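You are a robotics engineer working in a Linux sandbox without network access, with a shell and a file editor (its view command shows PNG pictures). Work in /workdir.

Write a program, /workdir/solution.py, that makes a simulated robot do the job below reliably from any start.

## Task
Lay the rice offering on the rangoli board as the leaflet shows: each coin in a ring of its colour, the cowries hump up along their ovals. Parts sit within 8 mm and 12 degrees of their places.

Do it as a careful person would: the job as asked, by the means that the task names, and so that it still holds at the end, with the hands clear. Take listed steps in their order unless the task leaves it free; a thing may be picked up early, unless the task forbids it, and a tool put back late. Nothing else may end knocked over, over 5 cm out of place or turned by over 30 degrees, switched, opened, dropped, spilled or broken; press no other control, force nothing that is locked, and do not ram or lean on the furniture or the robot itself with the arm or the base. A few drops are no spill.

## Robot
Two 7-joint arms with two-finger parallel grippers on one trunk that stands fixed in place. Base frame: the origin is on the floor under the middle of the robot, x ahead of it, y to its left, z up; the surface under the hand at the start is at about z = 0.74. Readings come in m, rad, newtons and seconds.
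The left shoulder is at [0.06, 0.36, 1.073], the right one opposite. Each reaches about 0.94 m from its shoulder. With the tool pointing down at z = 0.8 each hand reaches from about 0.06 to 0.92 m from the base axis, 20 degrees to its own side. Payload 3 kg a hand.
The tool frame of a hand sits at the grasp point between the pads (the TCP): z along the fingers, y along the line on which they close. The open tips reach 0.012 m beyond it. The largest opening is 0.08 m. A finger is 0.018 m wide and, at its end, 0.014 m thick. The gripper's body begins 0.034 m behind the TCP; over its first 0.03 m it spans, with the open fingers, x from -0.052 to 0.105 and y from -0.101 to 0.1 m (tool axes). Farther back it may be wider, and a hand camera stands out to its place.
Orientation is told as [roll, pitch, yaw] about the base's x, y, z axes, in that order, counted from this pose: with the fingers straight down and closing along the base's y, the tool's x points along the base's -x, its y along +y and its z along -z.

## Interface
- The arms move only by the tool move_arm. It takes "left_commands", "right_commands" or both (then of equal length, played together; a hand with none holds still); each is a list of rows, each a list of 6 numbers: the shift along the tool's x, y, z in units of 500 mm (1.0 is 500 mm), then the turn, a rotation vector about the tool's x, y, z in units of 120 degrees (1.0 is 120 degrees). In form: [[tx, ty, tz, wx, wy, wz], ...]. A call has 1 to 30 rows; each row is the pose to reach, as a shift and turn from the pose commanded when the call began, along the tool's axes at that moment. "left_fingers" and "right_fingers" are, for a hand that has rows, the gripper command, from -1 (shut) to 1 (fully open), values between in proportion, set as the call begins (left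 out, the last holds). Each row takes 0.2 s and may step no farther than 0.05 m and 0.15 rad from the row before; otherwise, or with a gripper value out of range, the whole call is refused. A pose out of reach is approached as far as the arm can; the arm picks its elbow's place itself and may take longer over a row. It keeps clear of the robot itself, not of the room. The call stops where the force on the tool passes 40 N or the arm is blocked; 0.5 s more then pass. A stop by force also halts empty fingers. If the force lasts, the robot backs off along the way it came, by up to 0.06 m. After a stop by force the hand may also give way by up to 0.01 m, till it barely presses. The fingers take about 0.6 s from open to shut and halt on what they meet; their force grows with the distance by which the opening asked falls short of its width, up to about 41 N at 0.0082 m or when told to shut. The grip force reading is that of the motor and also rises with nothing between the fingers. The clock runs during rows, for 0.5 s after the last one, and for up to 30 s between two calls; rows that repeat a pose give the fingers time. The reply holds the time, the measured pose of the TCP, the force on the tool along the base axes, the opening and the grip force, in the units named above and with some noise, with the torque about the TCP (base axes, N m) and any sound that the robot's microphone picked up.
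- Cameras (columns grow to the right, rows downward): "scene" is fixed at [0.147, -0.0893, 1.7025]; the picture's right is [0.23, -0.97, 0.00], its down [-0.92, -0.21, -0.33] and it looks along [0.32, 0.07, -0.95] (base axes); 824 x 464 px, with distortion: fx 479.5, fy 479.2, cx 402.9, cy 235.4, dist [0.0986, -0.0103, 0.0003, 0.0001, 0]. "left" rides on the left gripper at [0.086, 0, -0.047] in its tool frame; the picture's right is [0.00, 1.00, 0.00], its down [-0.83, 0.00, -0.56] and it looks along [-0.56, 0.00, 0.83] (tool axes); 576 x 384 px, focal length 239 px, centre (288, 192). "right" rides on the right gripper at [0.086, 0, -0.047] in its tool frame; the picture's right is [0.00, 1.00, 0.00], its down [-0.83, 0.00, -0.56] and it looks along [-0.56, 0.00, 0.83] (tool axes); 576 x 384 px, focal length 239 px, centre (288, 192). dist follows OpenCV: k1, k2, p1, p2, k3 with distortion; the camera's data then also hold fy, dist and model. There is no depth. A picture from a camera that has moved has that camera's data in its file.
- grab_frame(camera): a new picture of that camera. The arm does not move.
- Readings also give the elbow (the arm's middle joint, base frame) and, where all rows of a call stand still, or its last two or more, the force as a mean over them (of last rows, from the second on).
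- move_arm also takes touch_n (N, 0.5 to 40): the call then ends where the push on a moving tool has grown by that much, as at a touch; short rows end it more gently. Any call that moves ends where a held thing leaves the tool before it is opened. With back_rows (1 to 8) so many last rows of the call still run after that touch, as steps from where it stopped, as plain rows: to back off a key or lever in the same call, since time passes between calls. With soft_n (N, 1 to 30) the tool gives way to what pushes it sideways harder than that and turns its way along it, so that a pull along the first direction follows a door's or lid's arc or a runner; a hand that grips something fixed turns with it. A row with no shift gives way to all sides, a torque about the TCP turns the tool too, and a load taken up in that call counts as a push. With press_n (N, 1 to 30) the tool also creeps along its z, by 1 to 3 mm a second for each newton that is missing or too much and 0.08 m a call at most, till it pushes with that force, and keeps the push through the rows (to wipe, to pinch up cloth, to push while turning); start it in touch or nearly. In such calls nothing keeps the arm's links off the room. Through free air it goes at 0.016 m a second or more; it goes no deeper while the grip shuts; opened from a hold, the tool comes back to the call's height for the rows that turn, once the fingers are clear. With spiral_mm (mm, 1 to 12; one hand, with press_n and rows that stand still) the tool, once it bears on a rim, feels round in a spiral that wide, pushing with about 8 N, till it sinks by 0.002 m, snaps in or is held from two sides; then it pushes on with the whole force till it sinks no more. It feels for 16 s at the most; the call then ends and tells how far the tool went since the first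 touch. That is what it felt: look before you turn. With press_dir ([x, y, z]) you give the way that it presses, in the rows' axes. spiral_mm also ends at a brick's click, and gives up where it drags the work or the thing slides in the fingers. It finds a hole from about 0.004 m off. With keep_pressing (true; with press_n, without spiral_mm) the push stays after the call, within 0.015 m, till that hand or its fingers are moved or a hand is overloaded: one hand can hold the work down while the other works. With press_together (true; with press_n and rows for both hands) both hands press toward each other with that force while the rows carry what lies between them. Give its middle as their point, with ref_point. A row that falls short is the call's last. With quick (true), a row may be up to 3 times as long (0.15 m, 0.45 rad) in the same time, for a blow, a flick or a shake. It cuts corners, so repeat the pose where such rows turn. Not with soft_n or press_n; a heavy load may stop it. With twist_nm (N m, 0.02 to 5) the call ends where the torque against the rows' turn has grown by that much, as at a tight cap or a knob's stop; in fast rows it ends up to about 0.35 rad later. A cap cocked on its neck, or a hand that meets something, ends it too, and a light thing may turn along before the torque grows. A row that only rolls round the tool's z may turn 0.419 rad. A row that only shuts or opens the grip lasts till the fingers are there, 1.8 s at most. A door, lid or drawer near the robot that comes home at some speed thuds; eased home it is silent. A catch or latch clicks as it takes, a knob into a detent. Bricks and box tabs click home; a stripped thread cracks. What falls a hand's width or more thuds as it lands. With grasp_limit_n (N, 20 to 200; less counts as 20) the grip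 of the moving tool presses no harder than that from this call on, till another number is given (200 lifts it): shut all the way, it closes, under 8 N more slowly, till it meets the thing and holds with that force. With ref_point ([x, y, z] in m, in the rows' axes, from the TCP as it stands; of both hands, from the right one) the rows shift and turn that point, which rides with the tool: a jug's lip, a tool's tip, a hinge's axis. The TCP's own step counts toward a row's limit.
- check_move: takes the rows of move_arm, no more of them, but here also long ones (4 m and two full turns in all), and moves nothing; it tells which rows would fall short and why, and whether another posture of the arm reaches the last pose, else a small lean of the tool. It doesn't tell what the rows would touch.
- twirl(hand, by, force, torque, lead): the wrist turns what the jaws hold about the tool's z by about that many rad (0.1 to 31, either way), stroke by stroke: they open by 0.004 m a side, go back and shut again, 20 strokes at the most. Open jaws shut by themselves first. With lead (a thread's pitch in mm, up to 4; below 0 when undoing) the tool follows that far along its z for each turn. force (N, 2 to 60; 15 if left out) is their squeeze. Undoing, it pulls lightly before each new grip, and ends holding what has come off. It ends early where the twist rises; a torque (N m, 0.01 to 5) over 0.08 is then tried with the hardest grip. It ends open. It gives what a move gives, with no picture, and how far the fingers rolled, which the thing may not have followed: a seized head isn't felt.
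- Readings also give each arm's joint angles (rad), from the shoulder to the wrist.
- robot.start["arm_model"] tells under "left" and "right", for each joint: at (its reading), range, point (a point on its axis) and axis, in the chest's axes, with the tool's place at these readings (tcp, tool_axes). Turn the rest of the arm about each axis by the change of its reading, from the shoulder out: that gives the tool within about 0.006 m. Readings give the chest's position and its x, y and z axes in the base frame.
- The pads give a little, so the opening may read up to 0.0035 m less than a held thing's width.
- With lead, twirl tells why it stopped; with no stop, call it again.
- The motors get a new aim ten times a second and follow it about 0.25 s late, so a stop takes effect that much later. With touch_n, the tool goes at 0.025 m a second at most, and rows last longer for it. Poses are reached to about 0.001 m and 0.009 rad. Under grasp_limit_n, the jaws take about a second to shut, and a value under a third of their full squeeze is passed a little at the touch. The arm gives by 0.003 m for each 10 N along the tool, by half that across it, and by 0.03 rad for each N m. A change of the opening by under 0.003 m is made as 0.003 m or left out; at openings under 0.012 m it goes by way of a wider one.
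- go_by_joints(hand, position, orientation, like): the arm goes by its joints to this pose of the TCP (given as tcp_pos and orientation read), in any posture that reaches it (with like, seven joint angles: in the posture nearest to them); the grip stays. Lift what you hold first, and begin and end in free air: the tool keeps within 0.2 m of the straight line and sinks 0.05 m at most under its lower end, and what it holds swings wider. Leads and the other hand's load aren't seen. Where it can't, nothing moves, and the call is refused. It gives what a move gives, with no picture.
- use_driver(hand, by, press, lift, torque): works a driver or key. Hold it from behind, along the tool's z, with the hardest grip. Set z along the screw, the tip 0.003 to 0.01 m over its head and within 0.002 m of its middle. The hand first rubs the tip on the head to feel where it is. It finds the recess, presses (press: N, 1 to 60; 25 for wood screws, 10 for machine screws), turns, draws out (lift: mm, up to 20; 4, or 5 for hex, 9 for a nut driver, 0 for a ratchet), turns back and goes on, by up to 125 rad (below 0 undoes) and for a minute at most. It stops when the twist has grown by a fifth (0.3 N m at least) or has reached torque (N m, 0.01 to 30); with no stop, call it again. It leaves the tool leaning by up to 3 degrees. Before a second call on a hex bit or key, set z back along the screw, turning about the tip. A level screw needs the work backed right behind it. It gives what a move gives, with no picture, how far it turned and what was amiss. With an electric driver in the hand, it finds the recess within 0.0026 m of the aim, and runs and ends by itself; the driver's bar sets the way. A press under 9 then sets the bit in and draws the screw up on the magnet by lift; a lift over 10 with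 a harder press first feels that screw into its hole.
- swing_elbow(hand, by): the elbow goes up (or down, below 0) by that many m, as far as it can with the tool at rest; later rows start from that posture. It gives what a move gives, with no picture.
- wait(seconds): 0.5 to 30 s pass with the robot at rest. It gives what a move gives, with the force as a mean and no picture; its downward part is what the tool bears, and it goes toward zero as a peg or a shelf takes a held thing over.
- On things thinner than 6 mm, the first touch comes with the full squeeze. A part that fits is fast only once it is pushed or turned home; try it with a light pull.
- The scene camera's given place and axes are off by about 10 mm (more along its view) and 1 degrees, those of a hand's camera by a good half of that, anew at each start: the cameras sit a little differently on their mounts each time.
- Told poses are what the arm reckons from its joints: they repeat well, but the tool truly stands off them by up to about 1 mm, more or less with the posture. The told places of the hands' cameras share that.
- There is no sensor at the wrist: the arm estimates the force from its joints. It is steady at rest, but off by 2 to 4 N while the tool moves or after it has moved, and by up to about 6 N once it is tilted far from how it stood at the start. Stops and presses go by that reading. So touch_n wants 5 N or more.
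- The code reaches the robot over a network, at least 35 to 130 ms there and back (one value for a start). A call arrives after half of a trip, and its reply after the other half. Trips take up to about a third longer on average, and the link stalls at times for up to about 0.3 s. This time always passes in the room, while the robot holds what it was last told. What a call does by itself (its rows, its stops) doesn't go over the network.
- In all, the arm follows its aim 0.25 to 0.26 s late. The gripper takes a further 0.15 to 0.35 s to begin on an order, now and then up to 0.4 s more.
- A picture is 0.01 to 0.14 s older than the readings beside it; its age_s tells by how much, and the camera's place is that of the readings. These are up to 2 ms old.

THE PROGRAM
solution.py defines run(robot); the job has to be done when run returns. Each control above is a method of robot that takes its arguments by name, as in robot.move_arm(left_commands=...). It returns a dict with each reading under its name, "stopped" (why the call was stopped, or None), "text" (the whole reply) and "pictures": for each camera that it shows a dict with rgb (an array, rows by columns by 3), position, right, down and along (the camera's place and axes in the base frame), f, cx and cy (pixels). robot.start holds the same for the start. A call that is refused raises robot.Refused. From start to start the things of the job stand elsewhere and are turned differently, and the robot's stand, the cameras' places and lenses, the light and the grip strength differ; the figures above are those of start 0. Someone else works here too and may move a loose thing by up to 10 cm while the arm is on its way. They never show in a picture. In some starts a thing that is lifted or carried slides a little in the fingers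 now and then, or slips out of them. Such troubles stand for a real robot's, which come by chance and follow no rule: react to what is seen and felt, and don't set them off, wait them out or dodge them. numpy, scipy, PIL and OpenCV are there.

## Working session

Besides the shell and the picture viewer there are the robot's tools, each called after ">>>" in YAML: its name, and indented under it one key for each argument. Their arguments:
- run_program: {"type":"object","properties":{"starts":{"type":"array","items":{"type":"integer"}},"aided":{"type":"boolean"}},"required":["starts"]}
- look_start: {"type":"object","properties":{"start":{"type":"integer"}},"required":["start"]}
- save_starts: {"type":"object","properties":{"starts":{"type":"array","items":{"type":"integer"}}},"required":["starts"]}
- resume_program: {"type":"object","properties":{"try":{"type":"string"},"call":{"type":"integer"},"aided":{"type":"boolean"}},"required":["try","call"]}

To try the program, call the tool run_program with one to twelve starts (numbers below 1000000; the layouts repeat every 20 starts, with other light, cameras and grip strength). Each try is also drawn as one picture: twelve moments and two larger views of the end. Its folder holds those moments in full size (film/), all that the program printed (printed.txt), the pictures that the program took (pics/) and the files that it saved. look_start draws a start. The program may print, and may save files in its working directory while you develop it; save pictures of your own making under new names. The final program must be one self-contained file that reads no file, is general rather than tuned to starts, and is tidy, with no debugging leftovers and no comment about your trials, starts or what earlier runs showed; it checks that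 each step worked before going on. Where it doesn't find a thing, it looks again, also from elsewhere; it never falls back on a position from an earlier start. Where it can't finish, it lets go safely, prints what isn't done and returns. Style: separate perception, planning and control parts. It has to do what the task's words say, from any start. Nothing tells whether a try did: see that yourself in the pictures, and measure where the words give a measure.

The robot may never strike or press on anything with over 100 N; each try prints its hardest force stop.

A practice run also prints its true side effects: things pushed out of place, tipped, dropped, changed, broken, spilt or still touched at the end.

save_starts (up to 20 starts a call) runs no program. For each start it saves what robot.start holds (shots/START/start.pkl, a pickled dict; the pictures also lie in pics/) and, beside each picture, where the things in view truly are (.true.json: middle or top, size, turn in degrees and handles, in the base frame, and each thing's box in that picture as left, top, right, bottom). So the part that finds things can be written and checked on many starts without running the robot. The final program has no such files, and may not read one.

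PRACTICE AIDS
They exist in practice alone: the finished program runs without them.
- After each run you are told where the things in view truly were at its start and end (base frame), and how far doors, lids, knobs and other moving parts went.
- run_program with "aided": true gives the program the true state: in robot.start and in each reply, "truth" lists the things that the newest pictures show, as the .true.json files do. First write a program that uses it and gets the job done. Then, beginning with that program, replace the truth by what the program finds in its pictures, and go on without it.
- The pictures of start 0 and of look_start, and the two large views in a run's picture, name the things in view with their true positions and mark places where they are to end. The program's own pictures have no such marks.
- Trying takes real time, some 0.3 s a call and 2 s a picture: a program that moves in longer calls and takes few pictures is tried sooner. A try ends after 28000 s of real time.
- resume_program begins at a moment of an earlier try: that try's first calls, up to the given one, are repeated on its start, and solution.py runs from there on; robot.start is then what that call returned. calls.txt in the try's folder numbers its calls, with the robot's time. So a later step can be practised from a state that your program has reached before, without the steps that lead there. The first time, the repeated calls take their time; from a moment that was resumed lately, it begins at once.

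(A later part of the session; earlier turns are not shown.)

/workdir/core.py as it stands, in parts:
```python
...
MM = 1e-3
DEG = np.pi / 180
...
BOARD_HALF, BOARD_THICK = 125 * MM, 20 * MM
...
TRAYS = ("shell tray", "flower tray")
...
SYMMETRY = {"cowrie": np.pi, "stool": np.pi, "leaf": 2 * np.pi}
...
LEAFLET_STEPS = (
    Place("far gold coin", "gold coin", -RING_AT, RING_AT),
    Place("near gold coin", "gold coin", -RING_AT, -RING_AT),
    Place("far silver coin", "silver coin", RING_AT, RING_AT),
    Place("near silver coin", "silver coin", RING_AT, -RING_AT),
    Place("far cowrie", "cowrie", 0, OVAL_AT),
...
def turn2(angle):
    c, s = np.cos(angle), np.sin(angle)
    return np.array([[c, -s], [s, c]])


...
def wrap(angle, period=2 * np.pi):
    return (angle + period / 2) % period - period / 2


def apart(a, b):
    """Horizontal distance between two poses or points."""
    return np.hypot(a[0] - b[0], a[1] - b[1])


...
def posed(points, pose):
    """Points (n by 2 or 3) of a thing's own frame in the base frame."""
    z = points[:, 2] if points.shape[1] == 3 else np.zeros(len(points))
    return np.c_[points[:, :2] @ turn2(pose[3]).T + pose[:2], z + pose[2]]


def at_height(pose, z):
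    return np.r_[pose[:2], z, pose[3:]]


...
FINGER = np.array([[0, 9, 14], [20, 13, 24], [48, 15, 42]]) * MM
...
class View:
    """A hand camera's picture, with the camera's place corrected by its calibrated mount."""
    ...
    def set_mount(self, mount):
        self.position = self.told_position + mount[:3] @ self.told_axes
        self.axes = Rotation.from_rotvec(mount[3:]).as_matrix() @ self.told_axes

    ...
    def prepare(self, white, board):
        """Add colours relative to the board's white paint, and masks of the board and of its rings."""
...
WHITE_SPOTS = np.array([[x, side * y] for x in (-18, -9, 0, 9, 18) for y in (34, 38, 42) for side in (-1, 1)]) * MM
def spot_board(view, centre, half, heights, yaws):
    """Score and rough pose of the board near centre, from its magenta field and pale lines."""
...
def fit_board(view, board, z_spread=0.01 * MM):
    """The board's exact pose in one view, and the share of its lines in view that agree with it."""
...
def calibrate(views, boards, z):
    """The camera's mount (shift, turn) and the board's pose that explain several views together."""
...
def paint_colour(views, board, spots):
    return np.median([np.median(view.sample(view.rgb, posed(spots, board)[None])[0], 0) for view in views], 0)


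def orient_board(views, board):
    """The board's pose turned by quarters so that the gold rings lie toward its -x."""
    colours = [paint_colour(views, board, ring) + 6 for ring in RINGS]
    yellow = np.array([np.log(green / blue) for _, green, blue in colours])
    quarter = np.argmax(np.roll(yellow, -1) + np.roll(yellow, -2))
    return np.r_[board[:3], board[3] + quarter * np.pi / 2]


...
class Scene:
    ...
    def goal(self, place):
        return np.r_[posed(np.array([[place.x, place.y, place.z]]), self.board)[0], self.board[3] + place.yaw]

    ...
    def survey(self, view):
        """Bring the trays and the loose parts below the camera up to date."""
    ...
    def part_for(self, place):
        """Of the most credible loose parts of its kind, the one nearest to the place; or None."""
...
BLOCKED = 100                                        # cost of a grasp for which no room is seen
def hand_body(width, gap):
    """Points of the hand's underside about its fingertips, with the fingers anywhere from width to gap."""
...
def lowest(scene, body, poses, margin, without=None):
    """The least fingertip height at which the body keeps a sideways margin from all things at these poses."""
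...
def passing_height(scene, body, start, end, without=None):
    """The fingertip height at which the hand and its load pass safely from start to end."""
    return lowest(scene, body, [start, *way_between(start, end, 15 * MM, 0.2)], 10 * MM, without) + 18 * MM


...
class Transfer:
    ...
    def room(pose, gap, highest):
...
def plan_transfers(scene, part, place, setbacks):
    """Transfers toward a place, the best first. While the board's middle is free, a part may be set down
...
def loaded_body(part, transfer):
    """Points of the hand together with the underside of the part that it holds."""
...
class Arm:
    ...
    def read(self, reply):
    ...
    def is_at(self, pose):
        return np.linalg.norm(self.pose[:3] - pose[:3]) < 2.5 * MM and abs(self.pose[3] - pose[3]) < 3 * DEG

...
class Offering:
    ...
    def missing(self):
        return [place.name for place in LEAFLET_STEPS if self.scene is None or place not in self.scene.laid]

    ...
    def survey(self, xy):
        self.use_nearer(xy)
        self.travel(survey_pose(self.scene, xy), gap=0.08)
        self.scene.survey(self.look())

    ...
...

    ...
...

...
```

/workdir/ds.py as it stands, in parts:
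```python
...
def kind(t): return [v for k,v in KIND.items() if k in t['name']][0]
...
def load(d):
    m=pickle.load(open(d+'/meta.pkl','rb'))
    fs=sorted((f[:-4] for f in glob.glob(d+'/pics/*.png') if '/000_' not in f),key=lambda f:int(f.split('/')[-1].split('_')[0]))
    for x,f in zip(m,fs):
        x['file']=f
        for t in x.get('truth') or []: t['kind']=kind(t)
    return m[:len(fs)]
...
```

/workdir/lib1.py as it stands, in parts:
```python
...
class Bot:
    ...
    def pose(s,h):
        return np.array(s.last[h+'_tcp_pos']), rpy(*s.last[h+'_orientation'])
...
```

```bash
        self.use("right")
        self.scene = Scene(at_height(self.find_board(), TABLE_ABOUT + BOARD_THICK))
        self.feel_board()
        for side in self.arms:
            self.use(side)
            self.calibrate_camera()

    def find_board(self):
        heights = TABLE_ABOUT + BOARD_THICK + np.arange(-24, 25, 8) * MM
        for xy in ((0.48, -0.05), (0.45, -0.25), (0.45, 0.12), (0.58, -0.05)):
            self.travel(hand_pose(xy, TABLE_ABOUT + 0.31, 0, 15 * DEG), gap=0.08)
            score, board = spot_board(self.arm.view(), np.add(xy, [0.07, 0]), 0.25, heights, np.arange(-135, -45, 3) * DEG)
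            if score > 0.3:
                return board
        raise Unfinished("the board was not found")

    def feel_board(self):
        """Take the board's height from a light touch on its bare middle."""
        above = hand_pose(self.scene.board, self.scene.board[2] + 30 * MM)
        self.travel(above, gap=20 * MM)
        if not self.arm.feel_down(at_height(above, above[2] - 55 * MM), 2 * MM):
            raise Unfinished("the board was not felt where it was seen")
        self.scene.board[2] = self.arm.pose[2]

    def calibrate_camera(self):
        """Fit the working camera's mount and white on the board, and survey the tray on its side."""
        arm, scene = self.arm, self.scene
        for _ in range(3):
            views = []
            for pose in calibration_poses(scene, np.sign(SHOULDERS[arm.side][1])):
                self.travel(pose, gap=0.08)
                views.append(arm.view())
            heights, yaws = scene.board[2] + np.arange(-24, 25, 6) * MM, scene.board[3] + np.arange(-6, 7, 2) * DEG
            boards = [fit_board(view, spot_board(view, scene.board, 45 * MM, heights, yaws)[1], 10 * MM)[0] for view in views[:-1]]
            _, board = calibrate(views[:-1], boards, scene.board[2])
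            views[-1].set_mount(_)
            aside = fit_board(views[-1], spot_board(views[-1], board, 12 * MM, board[2:3], board[3] + np.arange(-2, 3) * DEG)[1])[0]
            arm.mount, board = calibrate(views, [board] * len(boards) + [aside], board[2])
            if min(fit_board(view, board)[1] for view in views) > 0.5:
                scene.board = orient_board(views[:-1], board)
                scene.leaflet = board[:2] + [scene.LEAFLET_FOOT, 0]
                arm.white = paint_colour(views[:-1], scene.board, WHITE_SPOTS)
                scene.survey(views[-1].prepare(arm.white, scene.board))
                return
            arm.mount = np.zeros(6)
            scene.board = at_height(self.find_board(), scene.board[2])
        raise Unfinished(f"the {arm.side} camera could not be calibrated on the board")

    def follow_board(self, view):
        """If a view shows that the board has been moved, find it anew; True if so."""
        scene = self.scene
        board, share = fit_board(view, scene.board)
        if share > 0.3 and apart(board, scene.board) < 4 * MM:
            return False
        rough = spot_board(view, scene.board, 0.11, scene.board[2:3], scene.board[3] + np.arange(-30, 31, 2) * DEG)[1]
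        board, new_share = fit_board(view, rough)
        if new_share < 0.4 or apart(board, scene.board) < 4 * MM:
            return False
        scene.move_board(board)
        return True

    # ---- one step of the leaflet

    def lay(self, place):
        scene, corrections = self.scene, 0
        for _ in range(self.ATTEMPTS):
            part = scene.part_for(place) or self.search(place)
            first = next(plan_transfers(scene, part, place, self.setbacks), None)
            if first is None:
                raise Unfinished(f"the {place.name} is out of reach")
            self.use(first.side)
            if not self.inspect(part, first):
                scene.loose.remove(part)
                scene.doubts.append(part)
                self.survey(part.pose[:2])
                continue
            tolerance = AIMED_FIT if corrections < 2 else ALLOWED_FIT
            if self.accept(part, place, tolerance):
                return
            corrections += apart(part.pose, scene.goal(place)) < 15 * MM
            if not self.transfer(part, place):
                scene.loose.remove(part)
                self.survey(self.arm.pose[:2])
            elif self.check(part) and self.accept(part, place, tolerance):
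                return
        raise Unfinished(f"the {place.name} could not be laid")

    def accept(self, part, place, tolerance):
        if np.any(misfit(part.kind, part.pose, self.scene.goal(place)) > tolerance):
            return False
        self.scene.loose.remove(part)
        self.scene.laid[place] = part
        return True

    def search(self, place):
        """Look over the trays, the board and the table round them until a part for the place shows."""
        for offset in ((0, 0.26), (0, -0.26), (0, 0), (-0.12, 0.14), (-0.12, -0.14), (0.05, 0.36), (0.05, -0.36),
                       (-0.12, 0.36), (-0.12, -0.36)):
            self.survey(self.scene.board[:2] + offset)
            part = self.scene.part_for(place)
            if part:
                return part
        raise Unfinished(f"no {place.kind} was found")

    def inspect(self, part, transfer):
        """Measure a part from above and again with the fingers over it; False if it is not there."""
        scene, views, fits = self.scene, [], []
        for close in (False, True):
            if close:
                over = part.pose[:2] + transfer.grip.shift * heading(part.pose[3])
                self.travel(hand_pose(over, block_of(part).top + 23 * MM, *transfer.pick[3:5]), low=True)
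            else:
                self.travel(look_down_pose(scene, part, transfer.pick[3]))
            views.append(self.look())
            fits.append(fit_thing(views[-1], part.kind, part.pose, 16 * MM))
            if not fits[-1].seen:
                return False
            part.pose = fits[-1].pose
        z, mismatch = triangulate(views, fits)
        level = min(scene.levels(fits[0].pose[:2]), key=lambda level: abs(level - z))
        z = level if abs(level - z) < 5 * MM else max(z, scene.table)
        first, second = (fit_thing(view, part.kind, relevel(view, part.kind, fit.pose, z), 3 * MM).pose
                         for view, fit in zip(views, fits))
        second[3] = first[3] + wrap(second[3] - first[3], np.pi)
        part.pose = (first + second) / 2
        return mismatch < 5 * MM

    def check(self, part):
        """Look at a part that has just been set down; False if it does not show there."""
        self.travel(at_height(self.arm.pose, part.pose[2] + 65 * MM))
        fit = fit_thing(self.look(), part.kind, part.pose, 12 * MM)
        if fit.seen:
            part.pose = fit.pose
        return fit.seen

    def transfer(self, part, place):
        """Pick a part up and set it down at or toward its place; False if it was not held to the end."""
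        for transfer in itertools.islice(plan_transfers(self.scene, part, place, self.setbacks), 40):
            self.use(transfer.side)
            if self.arm.reaches(transfer.pick, transfer.put):
                return self.pick_up(part, transfer) and self.carry(part, transfer) and self.set_down(part, transfer)
        raise Unfinished(f"the {place.name} is out of reach")

    def pick_up(self, part, transfer):
        arm, pick = self.arm, transfer.pick
        self.travel(at_height(pick, block_of(part).top + 15 * MM), transfer.opening, low=apart(arm.pose, pick) < 30 * MM)
        if transfer.touch_down:
            touched = arm.feel_down(at_height(pick, pick[2] - 2 * MM), 1.5 * MM)
            if abs(arm.pose[2] - pick[2]) < 2.5 * MM:
                arm.move(at_height(arm.pose, arm.pose[2] + 0.4 * MM) if touched else pick)
        else:
            arm.feel_down(pick)
        if arm.is_at(pick):
            if arm.grasp(transfer.grip):
                self.held = transfer
                return True
            arm.open_to(transfer.opening)
        self.setbacks.append(pick)
        return False

    def carry(self, part, transfer):
        arm, scene, body = self.arm, self.scene, loaded_body(part, transfer)
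        for _ in range(3):
            level = passing_height(scene, body, arm.pose, transfer.put, without=part)
            for pose, step in ((at_height(arm.pose, level), 20 * MM), (at_height(transfer.put, level), 30 * MM)):
                if not arm.move(pose, step) or not arm.holds(transfer.grip):
                    self.let_go()
                    return False
            view, board = self.look(), scene.board
            if not self.follow_board(view):
                break
            transfer.put, transfer.goal = (moved_along(pose, board, scene.board) for pose in (transfer.put, transfer.goal))
        if part.kind == "leaf":
            self.aim_leaf(view, transfer)
        return True

    def aim_leaf(self, view, transfer):
        """Allow for how the leaf really lies in the fingers, since it is hard to take from the stool again."""
        expected = at_height(transfer.goal, self.arm.pose[2] - min(transfer.pick[2] - self.picked_z, 0))
        fit = fit_thing(view, "leaf", expected, 12 * MM)
        if fit.seen:
            transfer.put = moved_along(transfer.put, fit.pose, transfer.goal)
            self.arm.move(at_height(transfer.put, self.arm.pose[2]))

    def set_down(self, part, transfer):
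        arm = self.arm
        arm.feel_down(transfer.put, 2 * MM)
        arm.open_to(min(transfer.grip.width + RELEASE, 0.08))
        self.held, part.pose = None, transfer.goal
        return True

    def let_go(self):
        """Put down gently whatever the hand still holds, and open it."""
        arm, transfer = self.arm, self.held
        if transfer and arm.holds(transfer.grip):
            z = max(self.scene.levels(arm.pose[:2])) + max(transfer.put[2] - transfer.goal[2], 0)
            arm.feel_down(at_height(arm.pose, z), 2 * MM)
            arm.open_to(transfer.grip.width + RELEASE)
        self.held = None

    # ---- the end

    def review(self):
        """The places whose part no longer shows there. Stool and leaf are judged by what they carry."""
        self.travel(survey_pose(self.scene, self.scene.board[:2]), gap=0.08)
        view = self.look()
        if self.follow_board(view):
            view = self.look()
        fits = {place: fit_thing(view, place.kind, self.scene.goal(place), 12 * MM)
                for place in LEAFLET_STEPS if place.kind not in ("stool", "leaf")}
        return [place for place, fit in fits.items()
                if not fit.seen or np.any(misfit(fit.kind, fit.pose, self.scene.goal(place)) > ALLOWED_FIT)]

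    def finish(self):
        if self.arm:
            self.let_go()
            self.park()


def run(robot):
    job = Offering(robot)
    try:
        job.do_all()
    except (Unfinished, robot.Refused) as trouble:
        print(f"Stopped: {trouble}.")
    finally:
        job.finish()
    missing = job.missing()
    print("Not done: " + ", ".join(missing) + "." if missing else "The offering is laid.")
E
wc -l core.py
```

```text
1259 core.py
```

```bash
cd /workdir && cat > ed.py <<'E'
def sub(*pairs,path='/workdir/core.py'):
    s=open(path).read()
    for a,b in zip(pairs[::2],pairs[1::2]):
        assert s.count(a)==1,(s.count(a),a)
        s=s.replace(a,b)
    open(path,'w').write(s)
E
cat > t.py <<'E'
from ed import sub
sub('''def misfit(kind, pose, goal):''','''def moved_along(pose, old, new):
    """A pose after the level shift and turn that takes the pose old to new."""
    turn = new[3] - old[3]
    return np.r_[new[:2] + turn2(turn) @ (pose[:2] - old[:2]), pose[2], pose[3] + turn, pose[4:]]


def misfit(kind, pose, goal):''',
'''            own = (part.pose[:2] - self.board[:2]) @ turn2(self.board[3])
            part.pose = np.r_[posed(own[None], board)[0, :2], part.pose[2], part.pose[3] + board[3] - self.board[3]]
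''','''            part.pose = moved_along(part.pose, self.board, board)
''',
'''            self.aim_leaf(view, transfer)''','''            self.aim_leaf(view, part, transfer)''',
'''    def aim_leaf(self, view, transfer):''','''    def aim_leaf(self, view, leaf, transfer):''',
'''min(transfer.pick[2] - self.picked_z, 0))''','''min(transfer.pick[2] - leaf.pose[2], 0))''',
'''            _, board = calibrate(views[:-1], boards, scene.board[2])
            views[-1].set_mount(_)
''','''            mount, board = calibrate(views[:-1], boards, scene.board[2])
            views[-1].set_mount(mount)
''')
E
python t.py; cat > t10.py <<'E'
# offline: calibrate + survey + plan on the dataset
from core import *; import ds,sys,time,pickle
from multiprocessing import Pool
cv2.setNumThreads(1)
NAME={'gold':'gold coin','silver':'silver coin','tray1':'shell tray','tray2':'flower tray'}
def work(d):
    m=ds.load(d); o=[]; sc=None; t0=time.time()
    for h in('right','left'):
        X=[x for x in m if x['tag'] in('cal','survey') and x['hand']==h]; views=[View(ds.pic(x['file']),x['gap'],np.zeros(6)) for x in X]
        if sc is None:
            s,b=spot_board(views[0],(0.55,0),0.25,0.76+np.arange(-24,25,8)*MM,np.arange(-135,-45,3)*DEG); sc=Scene(at_height(b,.76)); o.append('spot %.2f'%s)
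        heights, yaws = sc.board[2] + np.arange(-24, 25, 6) * MM, sc.board[3] + np.arange(-6, 7, 2) * DEG
        boards = [fit_board(view, spot_board(view, sc.board, 45 * MM, heights, yaws)[1], 10 * MM)[0] for view in views[:-1]]
        mount, board = calibrate(views[:-1], boards, sc.board[2]); views[-1].set_mount(mount)
        aside = fit_board(views[-1], spot_board(views[-1], board, 12 * MM, board[2:3], board[3] + np.arange(-2, 3) * DEG)[1])[0]
        mount, board = calibrate(views, [board] * len(boards) + [aside], board[2])
        sc.board=orient_board(views[:-1],board); white=paint_colour(views[:-1],sc.board,WHITE_SPOTS)
        B=[t for t in X[0]['truth'] if t['kind']=='board'][0]
        o.append('%s share %s err %s %.1f'%(h[0],np.round([fit_board(v,board)[1] for v in views],2),np.round((sc.board[:2]-B['centre'][:2])*1e3,1),sc.board[3]/DEG-B['yaw']))
        t1=time.time(); sc.survey(views[-1].prepare(white,sc.board)); o.append('t%.1f'%(time.time()-t1))
    T={(t['name'],tuple(t['centre'])):t for x in m[:8] for t in x['truth']}.values(); s='\n   '
    for p in sc.trays+sc.loose:
        t=min([t for t in T if NAME.get(t['kind'],t['kind'])==p.kind],key=lambda t:apart(t['centre'],p.pose)); e=apart(t['centre'],p.pose)*1e3
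        s+='%s:%.2f%s '%(p.kind[:3],p.score,'' if e<4 else '(!%d z%.3f)'%(e,p.pose[2]))
    pickle.dump(sc,open('v/scene%s.pkl'%d.split('start')[1],'wb'))
    return d[-2:]+' '+' '.join(o)+s+'n=%d'%len(sc.loose)
if __name__=='__main__':
    for r in Pool(2).map(work,ds.RUNS): print(r)
E
time python t10.py
```

```text
22 spot 0.53 r share [0.98 0.99 0.97 0.93] err [-0.  -1.7] -0.1 t4.9 l share [0.96 0.98 0.99 1.  ] err [1.4 0.7] 0.2 t4.7
   she:1.20 flo:1.09 sil:1.36 sil:1.35 gol:1.23 gol:1.18 cow:1.06 cow:1.00 cow:0.99 cow:0.96 cup:1.38 blo:1.19 lea:1.16 blo:1.13 sto:1.03 n=13
t6 spot 0.53 r share [0.95 0.98 1.   1.  ] err [ 0.9 -1.4] -0.3 t5.3 l share [0.97 0.98 0.98 0.99] err [1.1 0.8] -0.2 t4.7
   she:1.19 flo:1.05 sil:1.39 sil:1.35 gol:1.11 gol:1.10 cow:1.04 cow:1.02 cow:1.02 cow:1.00 cup:1.31 lea:1.22 sto:1.08 blo:1.04 blo:1.03 n=13
40 spot 0.60 r share [1.   0.99 1.   0.97] err [ 0.1 -0. ] 0.4 t5.4 l share [0.99 0.99 1.   0.98] err [-0.8  1.1] 0.4 t4.8
   she:1.22 flo:1.01 sil:1.39 sil:1.38 gol:1.18 gol:1.13 cow:1.05 cow:1.05 cow:1.03 cow:1.03 cup:1.37 lea:1.22 blo:1.15 sto:1.10 blo:1.05 n=13
41 spot 0.58 r share [0.99 0.99 0.98 0.93] err [ 1.1 -0.4] -0.6 t4.6 l share [1.   0.96 1.   0.98] err [-1.3  1.4] -0.5 t4.7
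   she:1.17 flo:0.85 sil:1.35 gol:1.25 gol:1.24 sil:1.15 cow:0.94 cow:0.87 cow:0.87 cow:0.83 cup:1.45 lea:1.23 blo:1.11 blo:1.05 sto:1.04 n=13
43 spot 0.52 r share [0.97 0.98 0.99 0.96] err [0.5 1.4] 0.2 t5.3 l share [0.99 0.99 0.99 0.99] err [-0.2  0.4] 0.3 t4.5
   she:1.20 flo:1.05 sil:1.35 sil:1.34 gol:1.16 gol:1.13 cow:1.02 cow:1.02 cow:1.01 cow:1.00 cup:1.29 lea:1.21 sto:1.14 blo:0.93 blo:0.84 n=13
44 spot 0.53 r share [0.99 0.99 1.   0.94] err [ 1.4 -1.4] -0.1 t5.2 l share [0.95 0.98 0.88 0.99] err [0.5 0.6] -0.0 t4.3
   she:1.19 flo:1.11 sil:1.36 sil:1.36 gol:1.22 gol:1.22 cow:1.05 cow:1.03 cow:1.02 cow:1.01 cup:1.36 lea:1.09 blo:1.08 blo:1.04 sto:0.81 n=13
48 spot 0.48 r share [0.98 1.   0.97 0.9 ] err [ 0.5 -0.1] 0.5 t5.3 l share [0.98 0.97 1.   1.  ] err [-0.5  1.2] 0.3 t4.5
   she:1.20 flo:0.94(!4 z0.740) sil:1.35 sil:1.31 gol:1.21 gol:1.20 cow:1.01 cow:1.01 cow:0.97 cow:0.63 cup:1.29 lea:1.02 blo:1.01 blo:1.00 sto:0.92 n=13
49 spot 0.50 r share [0.98 0.99 0.99 0.99] err [1.5 0.7] -0.4 t4.8 l share [0.96 0.98 1.   0.98] err [-0.7 -0.7] -0.4 t4.5
   she:1.29 flo:1.03 sil:1.31 sil:1.30 gol:1.18 gol:1.10 cow:1.02 cow:1.01 cow:0.99 cow:0.96 cup:1.32 lea:1.20 blo:1.10 sto:1.06 blo:1.06 n=13
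52 spot 0.52 r share [0.99 1.   1.   0.98] err [0.3 1. ] 0.1 t5.0 l share [0.98 1.   0.98 0.98] err [-1.4 -0.1] -0.1 t4.2
   she:1.23 flo:1.04(!4 z0.740) sil:1.42 sil:1.40 gol:1.24 gol:1.23 cow:1.11 cow:1.04 cow:1.01 cow:0.95 cup:1.37 lea:1.18 blo:1.14 sto:1.10 blo:1.08 n=13
53 spot 0.58 r share [0.99 1.   0.98 0.98] err [0.6 0.2] 0.2 t4.7 l share [0.98 0.99 1.   0.98] err [-0.5 -0.7] 0.2 t4.1
   she:1.19 flo:0.97(!4 z0.740) sil:1.46 sil:1.39 gol:1.20 gol:1.12 cow:1.05 cow:0.99 cow:0.99 cow:0.95 cup:1.39 lea:1.13 blo:1.13 sto:1.11 blo:1.01 n=13
55 spot 0.55 r share [0.98 0.98 1.   0.98] err [-0.8 -0.5] 0.4 t4.7 l share [0.99 0.99 0.99 0.99] err [0.7 1. ] 0.5 t4.0
   she:1.20 flo:1.10(!4 z0.740) sil:1.39 sil:1.31 gol:1.10 cow:1.04 cow:1.03 cow:1.03 cow:1.02 gol:0.96 cup:1.32 blo:1.23 blo:1.18 lea:1.13 sto:0.94 n=13
59 spot 0.53 r share [0.99 0.99 1.   1.  ] err [-1.8 -1. ] 0.4 t4.1 l share [0.97 0.98 0.98 1.  ] err [ 0.8 -0.6] 0.5 t4.2
   she:1.24 flo:1.05(!6 z0.740) sil:1.32 sil:1.29 gol:1.26 gol:1.21 cow:0.97 cow:0.94 cow:0.94 cow:0.94 cup:1.41 lea:1.22 blo:1.14 blo:1.14 sto:0.97 n=13
real	1m4.640s
user	2m5.492s
sys	0m1.357s
```

```bash
cd /workdir && cat > dev_tail.py <<'E'


# ================= DEV ONLY
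import sys as _sys, pickle as _pk, time as _tm, traceback as _tb
_log = None; _meta = []; _T = {}; _S = dict(clock=0)
_KIND = {'gold': 'gold coin', 'silver': 'silver coin', 'cowrie': 'cowrie', 'stool': 'stool', 'betel': 'leaf', 'cup': 'cup', 'blossom': 'blossom', 'board': 'board', 'shell tray': 'shell tray', 'flower tray': 'flower tray', 'leaflet': 'leaflet'}
def _L(*a): print('%4d' % _S['clock'], *a, file=_log); _log.flush()
def _p(p): return '(%.1f %.1f %.1f %.0f%s)' % (*(np.array(p[:3]) * 1e3), p[3] / DEG, ' lean%.0f' % (p[4] / DEG) if len(p) > 4 and abs(p[4]) > .03 else '')
def _truth(kind, p):
    T = [t for t in _S.get('truth') or [] if t['kind'] == kind]
    if not T: return ''
    t = min(T, key=lambda t: apart(t['centre'], p)); e = (np.array(p[:2]) - t['centre'][:2]) * 1e3
    y = ' dyaw %.0f' % (wrap(p[3] - t['yaw'] * DEG, SYMMETRY.get(kind, np.pi)) / DEG) if kind in SYMMETRY or kind in TRAYS + ('board',) else ''
    return '| err %.1f %.1f z%.0f%s%s' % (*e, t['foot_top_z'][0] * 1e3, y, ' TILT %d' % t['tilt'] if t['tilt'] > 8 else '')
class _Robot:
    def __init__(s, r): s.r = r; s.start = r.start; s.Refused = r.Refused; s.n = 0
    def move_arm(s, **k):
        r = s.r.move_arm(**k); s.n += 1; _S['clock'] = r['clock']; h = 'left' if 'left_commands' in k else 'right'
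        if r['stopped']: _L('     stop', r['stopped'][-400:][:130].split('hand)')[-1][:42], 'z%.1f' % (r[h + '_tcp_pos'][2] * 1e3 - 12), 'F', r[h + '_contact_force'])
        return r
    def check_move(s, **k):
        r = s.r.check_move(**k); s.n += 1
        if 'every row is in reach' not in r['text']: _L('     unreach', r['text'][:200].replace('\n', '|'))
        return r
    def grab_frame(s, camera):
        r = s.r.grab_frame(camera=camera); s.n += 1; t = r.get('truth'); t = t['things'] if isinstance(t, dict) else t
        for x in t or []: x['kind'] = [v for k, v in _KIND.items() if k in x['name']][0]
        _S['truth'] = t; j = _S['job']; a = j.arms[camera]
        _meta.append(dict(call=s.n, hand=camera, truth=t, gap=a.gap, pose=a.pose.copy(), mount=a.mount.copy(), white=a.white, tag=[f.name for f in _tb.extract_stack() if f.name not in ('look', 'view', 'grab_frame', 'w')][-1], board=None if j.scene is None else j.scene.board.copy(), fits=[]))
        return r
def _wrap(owner, name, after=None, before=None):
    f = getattr(owner, name) if not isinstance(owner, dict) else owner[name]
    def w(*a, **k):
        if before: before(*a, **k)
        r = f(*a, **k)
        if after: after(r, *a, **k)
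        return r
    if isinstance(owner, dict): owner[name] = w
    else: setattr(owner, name, w)
def _fit(r, view, kind, guess, half):
    if half > 8 * MM:
        _meta[-1]['fits'].append((kind, guess.copy(), half, r.pose.copy(), r.score))
        _L('   fit %s #%d %s %s %.2f%s' % (_meta[-1]['tag'], _meta[-1]['call'], kind, _p(r.pose), r.score, '' if r.seen else ' UNSEEN'), _truth(kind, r.pose))
_wrap(globals(), 'fit_thing', _fit)
_wrap(globals(), 'triangulate', lambda r, *a: _L('   tri z %.1f mismatch %.1f' % (r[0] * 1e3, r[1] * 1e3)))
_wrap(globals(), 'fit_board', lambda r, v, b, *a: _meta[-1]['tag'] in ('carry', 'review') and _L('   board share %.2f shift %.1f' % (r[1], apart(r[0], b) * 1e3)))
_wrap(Scene, 'survey', lambda r, s, v: _L(' SURVEY #%d' % _meta[-1]['call'], *['%s%s%.2f%s;' % (p.kind[:6], _p(p.pose), p.score, _truth(p.kind, p.pose)) for p in s.trays + s.loose]))
_wrap(Offering, '__init__', lambda r, j, rb: _S.update(job=j))
_wrap(Offering, 'lay', before=lambda j, p: _L('==', p.name, _p(j.scene.goal(p))))
_wrap(Offering, 'calibrate_camera', lambda r, j: _L('CAL', j.arm.side, _p(j.scene.board), _truth('board', j.scene.board), np.round(j.arm.mount[:3] * 1e3)))
_wrap(Offering, 'inspect', lambda r, j, p, t: _L('  inspect', r, _p(p.pose), _truth(p.kind, p.pose)))
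_wrap(Offering, 'pick_up', lambda r, j, p, t: _L('  pick', r or 'FAILED', _p(j.arm.pose), 'gap %.1f %.1fN' % (j.arm.gap * 1e3, j.arm.squeeze)),
      lambda j, p, t: _L('  plan', t.side, _p(t.pick), _p(t.put), 'open %.0f cost %.1f' % (t.opening * 1e3, t.cost), 'touchdown' * bool(t.touch_down)))
_wrap(Offering, 'carry', lambda r, j, p, t: _L('  carry', r or 'LOST', _p(j.arm.pose), 'gap %.1f %.1fN' % (j.arm.gap * 1e3, j.arm.squeeze)))
_wrap(Offering, 'set_down', lambda r, j, p, t: _L('  put', _p(j.arm.pose), 'gap %.1f' % (j.arm.gap * 1e3), 'F', j.arm.push))
_wrap(Offering, 'accept', lambda r, j, p, pl, tol: (r or apart(p.pose, j.scene.goal(pl)) < .02) and _L('  accept' if r else '  REJECT', np.round(misfit(p.kind, p.pose, j.scene.goal(pl)) / [MM, DEG], 1)))
_wrap(Arm, 'set_gap', lambda r, a, gap, limit=20, rows=1: rows > 1 and _L('     ask %.1f (%d) -> %.1f %.1fN' % (gap * 1e3, limit, a.gap * 1e3, a.squeeze)))
_wrap(Arm, 'move', lambda r, a, pose, *x, **k: r and not a.is_at(pose) and _L('     short', _p(pose), _p(a.pose)))
_run = run
def run(robot):
    global _log
    _log = open('log.txt', 'w'); t0 = _tm.process_time(); rb = _Robot(robot)
    try: _run(rb)
    except Exception: _L(_tb.format_exc()); print('CRASH', _tb.format_exc()[-300:])
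    _L('END calls', rb.n, 'cpu %.0f' % (_tm.process_time() - t0), 'missing', _S['job'].missing())
    _pk.dump(_meta, open('meta.pkl', 'wb'))
E
cat > mk.sh <<'E'
#!/bin/bash
cd /workdir; cat core.py dev_tail.py $1 > solution.py; python -c "import solution"
E
chmod +x mk.sh; ./mk.sh; cat > t11.py <<'E'
from core import *; import pickle,glob,time
def p(p): return '(%.0f %.0f %.1f y%.0f l%.0f)'%(*(p[:3]*1e3),p[3]/DEG,p[4]/DEG)
for f in sorted(glob.glob('v/scene*.pkl'))[:12]:
    sc=pickle.load(open(f,'rb')); o=[]; t0=time.time()
    for pl in LEAFLET_STEPS:
        part=sc.part_for(pl); t=next(plan_transfers(sc,part,pl,[]))
        lv=passing_height(sc,loaded_body(part,t),t.pick,t.put,part)
        o.append('%s%s %.0f>%.0f%s c%.0f h%.0f%s'%(t.side[0],pl.kind[:3],t.pick[3]/DEG,t.put[3]/DEG,' l%.0f'%(t.pick[4]/DEG) if t.pick[4] else '',t.cost,lv*1e3,' TD'*int(t.touch_down)+' RELAY'*int(apart(t.goal,sc.goal(pl))>.01)))
        part.pose=sc.goal(pl); sc.loose.remove(part); sc.laid[pl]=part
    print(f[7:9],'%.1fs'%(time.time()-t0),'; '.join(o))
E
python t11.py
```

```text
22 1.1s lgol 0>1 c1 h780; lgol 0>1 c0 h780; lsil 0>1 c1 h781; lsil 0>1 c1 h781; lcow -2>1 c7 h782; lcow 89>1 c5 h780; lcow 91>1 c5 h780; lcow -90>-89 c1 h782; rsto -103>-89 c2 h812; rlea 77>91 c4 h808 TD; rcup 0>1 c1 h826; rblo 90>91 c1 h841; rblo 90>91 c1 h841
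40 1.1s lgol 0>0 c1 h780; lgol 0>0 c1 h780; lsil 0>0 c1 h781; lsil 0>0 c1 h781; lcow -2>0 c7 h782; lcow 87>0 c5 h780; lcow 90>0 c5 h780; lcow -91>-90 c1 h782; rsto -88>-90 c1 h812; rlea 93>90 c4 h808 TD; rcup 0>0 c1 h826; rblo 90>90 c1 h841; rblo 90>90 c1 h841
41 1.1s lgol 15>6 c1 h780 TD; lgol 15>6 c1 h780 TD; lsil 15>6 c1 h781; lsil 15>6 c1 h781 TD; lcow -1>-9 c7 h782; lcow -88>-9 c5 h781; lcow -90>-9 c2 h780; lcow 92>81 c1 h782; rsto 90>81 c1 h812; rlea 91>81 c4 h808 TD; rcup 15>6 c1 h826; rblo 90>81 c1 h840; rblo 90>81 c1 h840
43 1.0s lgol 0>-5 c1 h780; lgol 0>-5 c1 h780; lsil 0>-5 c1 h781; lsil 0>-5 c1 h781; lcow -2>-5 c7 h782; lcow -90>-5 c5 h780; lcow -88>-5 c5 h780; lcow 91>85 c1 h782; rsto 84>85 c1 h812; rlea 85>85 c4 h808 TD; lcup 0>-5 c1 h826; rblo 90>85 c1 h841; rblo 90>85 c1 h841
44 2.4s lgol 0>4 c1 h780; lgol 0>4 c1 h780; lsil 0>4 c1 h781; lsil 0>4 c1 h781; lcow -1>4 c7 h782; lcow 91>4 c5 h780; lcow 92>4 c5 h780; lcow -89>-86 c1 h782; rsto -86>-86 c1 h812; rlea 95>94 c4 h808 TD; rcup 0>4 c1 h826; rblo 45>94 c1 h840; rblo 90>94 c4 h841
48 0.9s lgol 0>4 c1 h780; lgol 0>4 c1 h780 TD; lsil -15>-11 l-6 c3 h782; lsil 0>4 c1 h781; lcow 2>4 c7 h782; lcow -85>4 c5 h780; lcow -85>4 c5 h780; lcow -82>-86 c1 h782; rsto -79>-86 c2 h812; rlea 101>94 c4 h808 TD; rcup 0>4 c1 h826; rblo 90>94 c1 h841; rblo 90>94 c1 h841
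49 2.4s lgol 0>2 c1 h780 TD; lgol 0>2 c0 h780 TD; lsil 0>2 c1 h780; lsil 0>2 c1 h780; lcow 14>2 c7 h782; lcow -75>2 c5 h781; lcow -76>2 c2 h780; lcow 13>2 c7 h796; rsto -90>-88 c1 h812; rlea 90>92 c4 h808 TD; rcup 0>2 c1 h826; rblo 45>92 c1 h841; rblo 90>92 c4 h841
52 1.1s lgol 0>-4 c1 h780; lgol 0>-4 c1 h780; lsil 0>-4 c1 h781; lsil 0>-4 c1 h781; lcow -0>-4 c7 h782; rcow -90>-4 c5 h780; lcow -90>-4 c5 h780; lcow 91>86 c1 h782; rsto 101>86 c2 h812; rlea 101>86 c4 h808 TD; rcup 0>-4 c1 h826; rblo 90>86 c1 h841; rblo 90>86 c1 h840
53 0.9s lgol 0>-7 c1 h780; lgol 0>-7 c1 h780; lsil 0>-7 c1 h781; lsil 0>-7 c1 h781; lcow 2>-7 c7 h782; lcow -87>-7 c5 h780; lcow -87>-7 c2 h780; lcow 93>83 c1 h782; rsto 100>83 c2 h812; rlea 100>83 c4 h808 TD; rcup 0>-7 c1 h826; rblo 90>83 c1 h841; rblo 90>83 c1 h840
55 1.1s lgol 0>-6 c1 h780; lgol 0>-6 c1 h780; rsil 0>-6 c1 h780; lsil 0>-6 c1 h781; rcow -3>-6 c7 h782; rcow -92>-6 c5 h780; lcow -92>-6 c5 h780; lcow 87>84 c1 h782; rsto 82>84 c1 h812; rlea 82>84 c4 h808 TD; rcup 0>-6 c1 h826; rblo 90>84 c1 h841; rblo 90>84 c1 h841
59 1.1s lgol 0>-0 c1 h780; lgol 0>-0 c1 h780; rsil 0>-0 c1 h781; rsil 0>-0 c1 h781; rcow -5>-0 c7 h782; rcow 88>-0 c5 h780; lcow 88>-0 c5 h780; rcow 88>90 c1 h782; rsto 76>90 c2 h812; rlea 77>90 c4 h808 TD; rcup 0>-0 c1 h826; rblo 90>90 c0 h841; rblo 90>90 c1 h841
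6. 0.8s lgol 0>-0 c1 h780; lgol 0>-0 c1 h780; lsil 0>-0 l-12 c5 h782; lsil 0>-0 c1 h781; lcow 8>-0 c7 h782; lcow -80>-0 c5 h780; lcow -81>-0 c2 h780; lcow 100>90 c2 h782; rsto 96>90 c2 h812; rlea 97>90 c4 h808 TD; rcup 0>-0 c1 h826; rblo 90>90 c1 h840; rblo 90>90 c1 h840
```

```bash
cd /workdir && cat > t.py <<'E'
from ed import sub
sub('''        body, cost = hand_body(grip.width, gap), 0
        for margin, tighter in ((4 * MM, 3), (2 * MM, 8), (0.5 * MM, BLOCKED)):
            floor = lowest(scene, body, [pose], margin, without=part) + 0.4 * MM
''','''        cost = 0
        for margin, tighter in ((4 * MM, 3), (2 * MM, 8), (0.5 * MM, BLOCKED)):
            floor = lowest(scene, hand_body(grip.width + inward * margin, gap), [pose], margin, without=part) + 0.4 * MM
''',
'''    def room(pose, gap, highest):''','''    def room(pose, gap, highest, inward):''',
'''    floor, pick_cost = room(transfer.pick, transfer.opening, transfer.pick[2] + grip.slack - 9 * MM * np.sin(transfer.pick[4]))''',
'''    highest = transfer.pick[2] + grip.slack - FINGER[0, 1] * np.sin(transfer.pick[4])
    floor, pick_cost = room(transfer.pick, transfer.opening, highest, inward=1)''',
'''transfer.put[2] + 5.5 * MM)''','''transfer.put[2] + 5.5 * MM, inward=0)''',
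'''def plan_transfers(scene, part, place, setbacks):''','''def plan_transfers(scene, part, place, side, setbacks):''',
'''    for option in options:
''','''    beside = part.pose[1] - scene.board[1]
    if abs(beside) > BOARD_HALF:
        side = "left" if beside > 0 else "right"
    for option in options:
        option.cost += 8 * (option.side != side)
''',
'''plan_transfers(scene, part, place, self.setbacks), None)''','''plan_transfers(scene, part, place, self.arm.side, self.setbacks), None)''',
'''plan_transfers(self.scene, part, place, self.setbacks), 40)''','''plan_transfers(self.scene, part, place, self.arm.side, self.setbacks), 40)''')
E
python t.py; sed -i "s/plan_transfers(sc,part,pl,\[\])/plan_transfers(sc,part,pl,'left',[])/" t11.py; cat > t.py <<'E'
from core import *; import pickle
sc=pickle.load(open('v/scene40.pkl','rb'))
sc.loose=[p for p in sc.loose if p.kind!='stool']
for p in sc.loose[-4:]+sc.trays: print(p.kind,p.pose.round(4))
for r in sc.rests: print(r.pose.round(4),r.top)
pl=LEAFLET_STEPS[9]; part=sc.part_for(pl)
for t in itertools.islice(plan_transfers(sc,part,pl,'right',[]),5): print(t.pick.round(4),t.put.round(4),t.opening,t.cost,t.touch_down)
E
python t.py
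```

```text
cup [ 0.4278 -0.2484  0.745   0.    ]
leaf [ 0.5035 -0.2911  0.757   4.7584]
blossom [ 0.432  -0.3507  0.745   0.    ]
blossom [ 0.4297 -0.3019  0.745   0.    ]
shell tray [0.527  0.2263 0.74   1.5465]
flower tray [ 0.5043 -0.2934  0.74    1.6169]
[ 0.5036 -0.2841  0.745   4.7448] 0.757
[0.6067 0.2605 0.745  0.    ] 0.754
[0.5536 0.2616 0.745  0.    ] 0.754
[0.5027 0.2631 0.745  0.    ] 0.754
[0.4506 0.2645 0.745  0.    ] 0.754
[ 0.5025 -0.2712  0.7544  1.6168  0.      0.    ] [ 0.5581 -0.0149  0.7904  1.5779  0.      0.    ] 0.07300000000000001 3.6484791311216584 True
[ 0.5025 -0.2712  0.7535  1.6168 -0.2094  0.    ] [ 0.5581 -0.0149  0.7904  1.5779 -0.2094  0.    ] 0.07300000000000001 4.6249836986376796 False
[ 0.503  -0.2811  0.7535  1.6168  0.      0.    ] [ 0.5582 -0.0249  0.7904  1.5779  0.      0.    ] 0.07300000000000001 4.642898744183851 False
[ 0.5025 -0.2712  0.7544  1.6168  0.      0.    ] [ 0.5581 -0.0149  0.7904  1.5779  0.      0.    ] 0.0665 4.6484791311216584 True
[ 0.5025 -0.2712  0.7544 -1.5248  0.      0.    ] [ 0.5581 -0.0149  0.7904 -1.5637  0.      0.    ] 0.07300000000000001 5.2122173594774415 True
```

```bash
cd /workdir && cat > t.py <<'E'
from ed import sub
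sub('''    transfer.touch_down = rise > 0 and grip.depth < 0''','''    transfer.touch_down = grip.depth < 0 and floor > part.pose[2]''')
E
python t.py; python t11.py | cut -c1-330 | sed -n '3p;6p;7p;11p'; ./mk.sh
```

```text
41 0.9s lgol 15>6 c1 h780 TD; lgol 15>6 c1 h780 TD; lsil 15>6 c1 h781; lsil 15>6 c1 h781 TD; lcow -1>-9 c7 h782; lcow -88>-9 c5 h781; lcow -90>-9 c2 h780; lcow 92>81 c1 h782; rsto 90>81 c1 h812; rlea 91>81 c4 h808; rcup 15>6 c1 h826; rblo 90>81 c1 h840; rblo 90>81 c1 h840
48 0.9s lgol 0>4 c1 h780; lgol 0>4 c1 h780 TD; lsil -15>-11 l-6 c3 h782; lsil 0>4 c1 h781; lcow 2>4 c7 h782; lcow -85>4 c5 h780; lcow -85>4 c5 h780; lcow -82>-86 c1 h782; rsto -79>-86 c2 h812; rlea 101>94 c4 h808; rcup 0>4 c1 h826; rblo 90>94 c1 h841; rblo 90>94 c1 h841
49 2.2s lgol 0>2 c1 h780; lgol 0>2 c0 h780 TD; lsil 0>2 c1 h780; lsil 0>2 c1 h780; lcow 14>2 c7 h782; lcow -75>2 c5 h781; lcow -76>2 c2 h780; lcow 13>2 c7 h796; rsto -90>-88 c1 h812; rlea 90>92 c4 h808; rcup 0>2 c1 h826; rblo 45>92 c1 h841; rblo 90>92 c4 h841
59 0.9s lgol 0>-0 c1 h780; lgol 0>-0 c1 h780; lsil 0>-0 c1 h781; lsil 0>-0 c1 h781; lcow -5>-0 c7 h782; lcow 88>-0 c5 h780; lcow 88>-0 c5 h780; lcow 88>90 c1 h782; rsto 76>90 c2 h812; rlea 77>90 c4 h808; rcup 0>-0 c1 h826; rblo 90>90 c0 h841; rblo 90>90 c1 h841
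```

>>> run_program:
  starts: [60,66]
  aided: true

```text
start 60: the program ran to its end; ended at 411 s after 262 calls; force stops 0; side effects: none; picture: runs/019_start60/film.png
truly, at the start (base frame, m): painted rangoli board middle [0.559, -0.031, 0.75], turned -90.0 degrees; large gold coin middle [0.451, 0.263, 0.755], turned -91.0 degrees; large gold coin middle [0.555, 0.261, 0.755], turned -91.0 degrees; large silver coin middle [0.607, 0.26, 0.755], turned -91.0 degrees; large silver coin middle [0.503, 0.262, 0.755], turned -91.0 degrees; large money cowrie middle [0.45, 0.192, 0.753], turned -91.0 degrees; large money cowrie middle [0.502, 0.19, 0.753], turned 89.0 degrees; large money cowrie middle [0.554, 0.189, 0.753], turned -91.0 degrees; large money cowrie middle [0.606, 0.187, 0.753], turned 89.0 degrees; double jasmine blossom middle [0.43, -0.302, 0.753], turned -87.0 degrees; double jasmine blossom middle [0.432, -0.35, 0.753], turned -87.0 degrees; oblong brass stool middle [0.575, -0.289, 0.76], turned -87.0 degrees; narrow betel leaf middle [0.503, -0.292, 0.754], turned -87.0 degrees; heaped rice cup middle [0.427, -0.248, 0.759], turned -87.0 degrees; coin and shell tray middle [0.528, 0.226, 0.747], turned -91.0 degrees; leaf and flower tray middle [0.508, -0.292, 0.748], turned -87.0 degrees
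truly, at the end (base frame, m): painted rangoli board middle [0.559, -0.031, 0.75], turned -90.0 degrees; large gold coin middle [0.464, 0.062, 0.761], turned -91.0 degrees; large gold coin middle [0.651, 0.064, 0.761], turned -90.0 degrees; large silver coin middle [0.653, -0.124, 0.761], turned -91.0 degrees; large silver coin middle [0.465, -0.124, 0.761], turned -102.0 degrees; large money cowrie middle [0.46, -0.031, 0.769], turned -90.0 degrees; large money cowrie middle [0.557, 0.069, 0.769], turned 1.0 degrees; large money cowrie middle [0.559, -0.13, 0.769], turned -180.0 degrees; large money cowrie middle [0.659, -0.03, 0.769], turned 90.0 degrees; double jasmine blossom middle [0.559, -0.068, 0.799], turned -89.0 degrees; double jasmine blossom middle [0.559, 0.007, 0.799], turned -88.0 degrees; oblong brass stool middle [0.559, -0.03, 0.775], turned -90.0 degrees; narrow betel leaf middle [0.56, -0.035, 0.787], turned -90.0 degrees; heaped rice cup middle [0.558, -0.03, 0.806], turned -87.0 degrees; leaf and flower tray middle [0.508, -0.292, 0.748], turned -87.0 degrees; coin and shell tray middle [0.528, 0.226, 0.747], turned -91.0 degrees
The offering is laid.

start 66: the program ran to its end; ended at 425 s after 263 calls; force stops 0; side effects: none; picture: runs/019_start66/film.png
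truly, at the start (base frame, m): painted rangoli board middle [0.649, 0.007, 0.75], turned -90.0 degrees; large gold coin middle [0.53, 0.299, 0.755], turned -80.0 degrees; large gold coin middle [0.633, 0.317, 0.755], turned -80.0 degrees; large silver coin middle [0.684, 0.326, 0.755], turned -80.0 degrees; large silver coin middle [0.582, 0.308, 0.755], turned -80.0 degrees; large money cowrie middle [0.543, 0.228, 0.753], turned -80.0 degrees; large money cowrie middle [0.594, 0.236, 0.753], turned 100.0 degrees; large money cowrie middle [0.645, 0.246, 0.753], turned -80.0 degrees; large money cowrie middle [0.697, 0.254, 0.753], turned 100.0 degrees; double jasmine blossom middle [0.55, -0.259, 0.753], turned -84.0 degrees; double jasmine blossom middle [0.555, -0.307, 0.753], turned -84.0 degrees; oblong brass stool middle [0.694, -0.237, 0.76], turned -84.0 degrees; narrow betel leaf middle [0.622, -0.245, 0.754], turned -84.0 degrees; heaped rice cup middle [0.544, -0.206, 0.759], turned -84.0 degrees; leaf and flower tray middle [0.626, -0.245, 0.748], turned -84.0 degrees; coin and shell tray middle [0.614, 0.277, 0.747], turned -80.0 degrees
truly, at the end (base frame, m): painted rangoli board middle [0.649, 0.007, 0.75], turned -90.0 degrees; large gold coin middle [0.555, 0.101, 0.761], turned -79.0 degrees; large gold coin middle [0.743, 0.1, 0.761], turned -80.0 degrees; large silver coin middle [0.742, -0.087, 0.761], turned -79.0 degrees; large silver coin middle [0.555, -0.086, 0.761], turned -80.0 degrees; large money cowrie middle [0.55, 0.007, 0.769], turned -90.0 degrees; large money cowrie middle [0.648, -0.093, 0.769], turned -180.0 degrees; large money cowrie middle [0.65, 0.106, 0.769], turned -1.0 degrees; large money cowrie middle [0.748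, 0.007, 0.769], turned 90.0 degrees; double jasmine blossom middle [0.651, -0.031, 0.799], turned -81.0 degrees; double jasmine blossom middle [0.651, 0.045, 0.799], turned -85.0 degrees; oblong brass stool middle [0.651, 0.008, 0.775], turned -91.0 degrees; narrow betel leaf middle [0.652, 0.003, 0.787], turned -91.0 degrees; heaped rice cup middle [0.651, 0.007, 0.806], turned -84.0 degrees; coin and shell tray middle [0.614, 0.277, 0.747], turned -80.0 degrees; leaf and flower tray middle [0.626, -0.245, 0.748], turned -84.0 degrees
The offering is laid.
```

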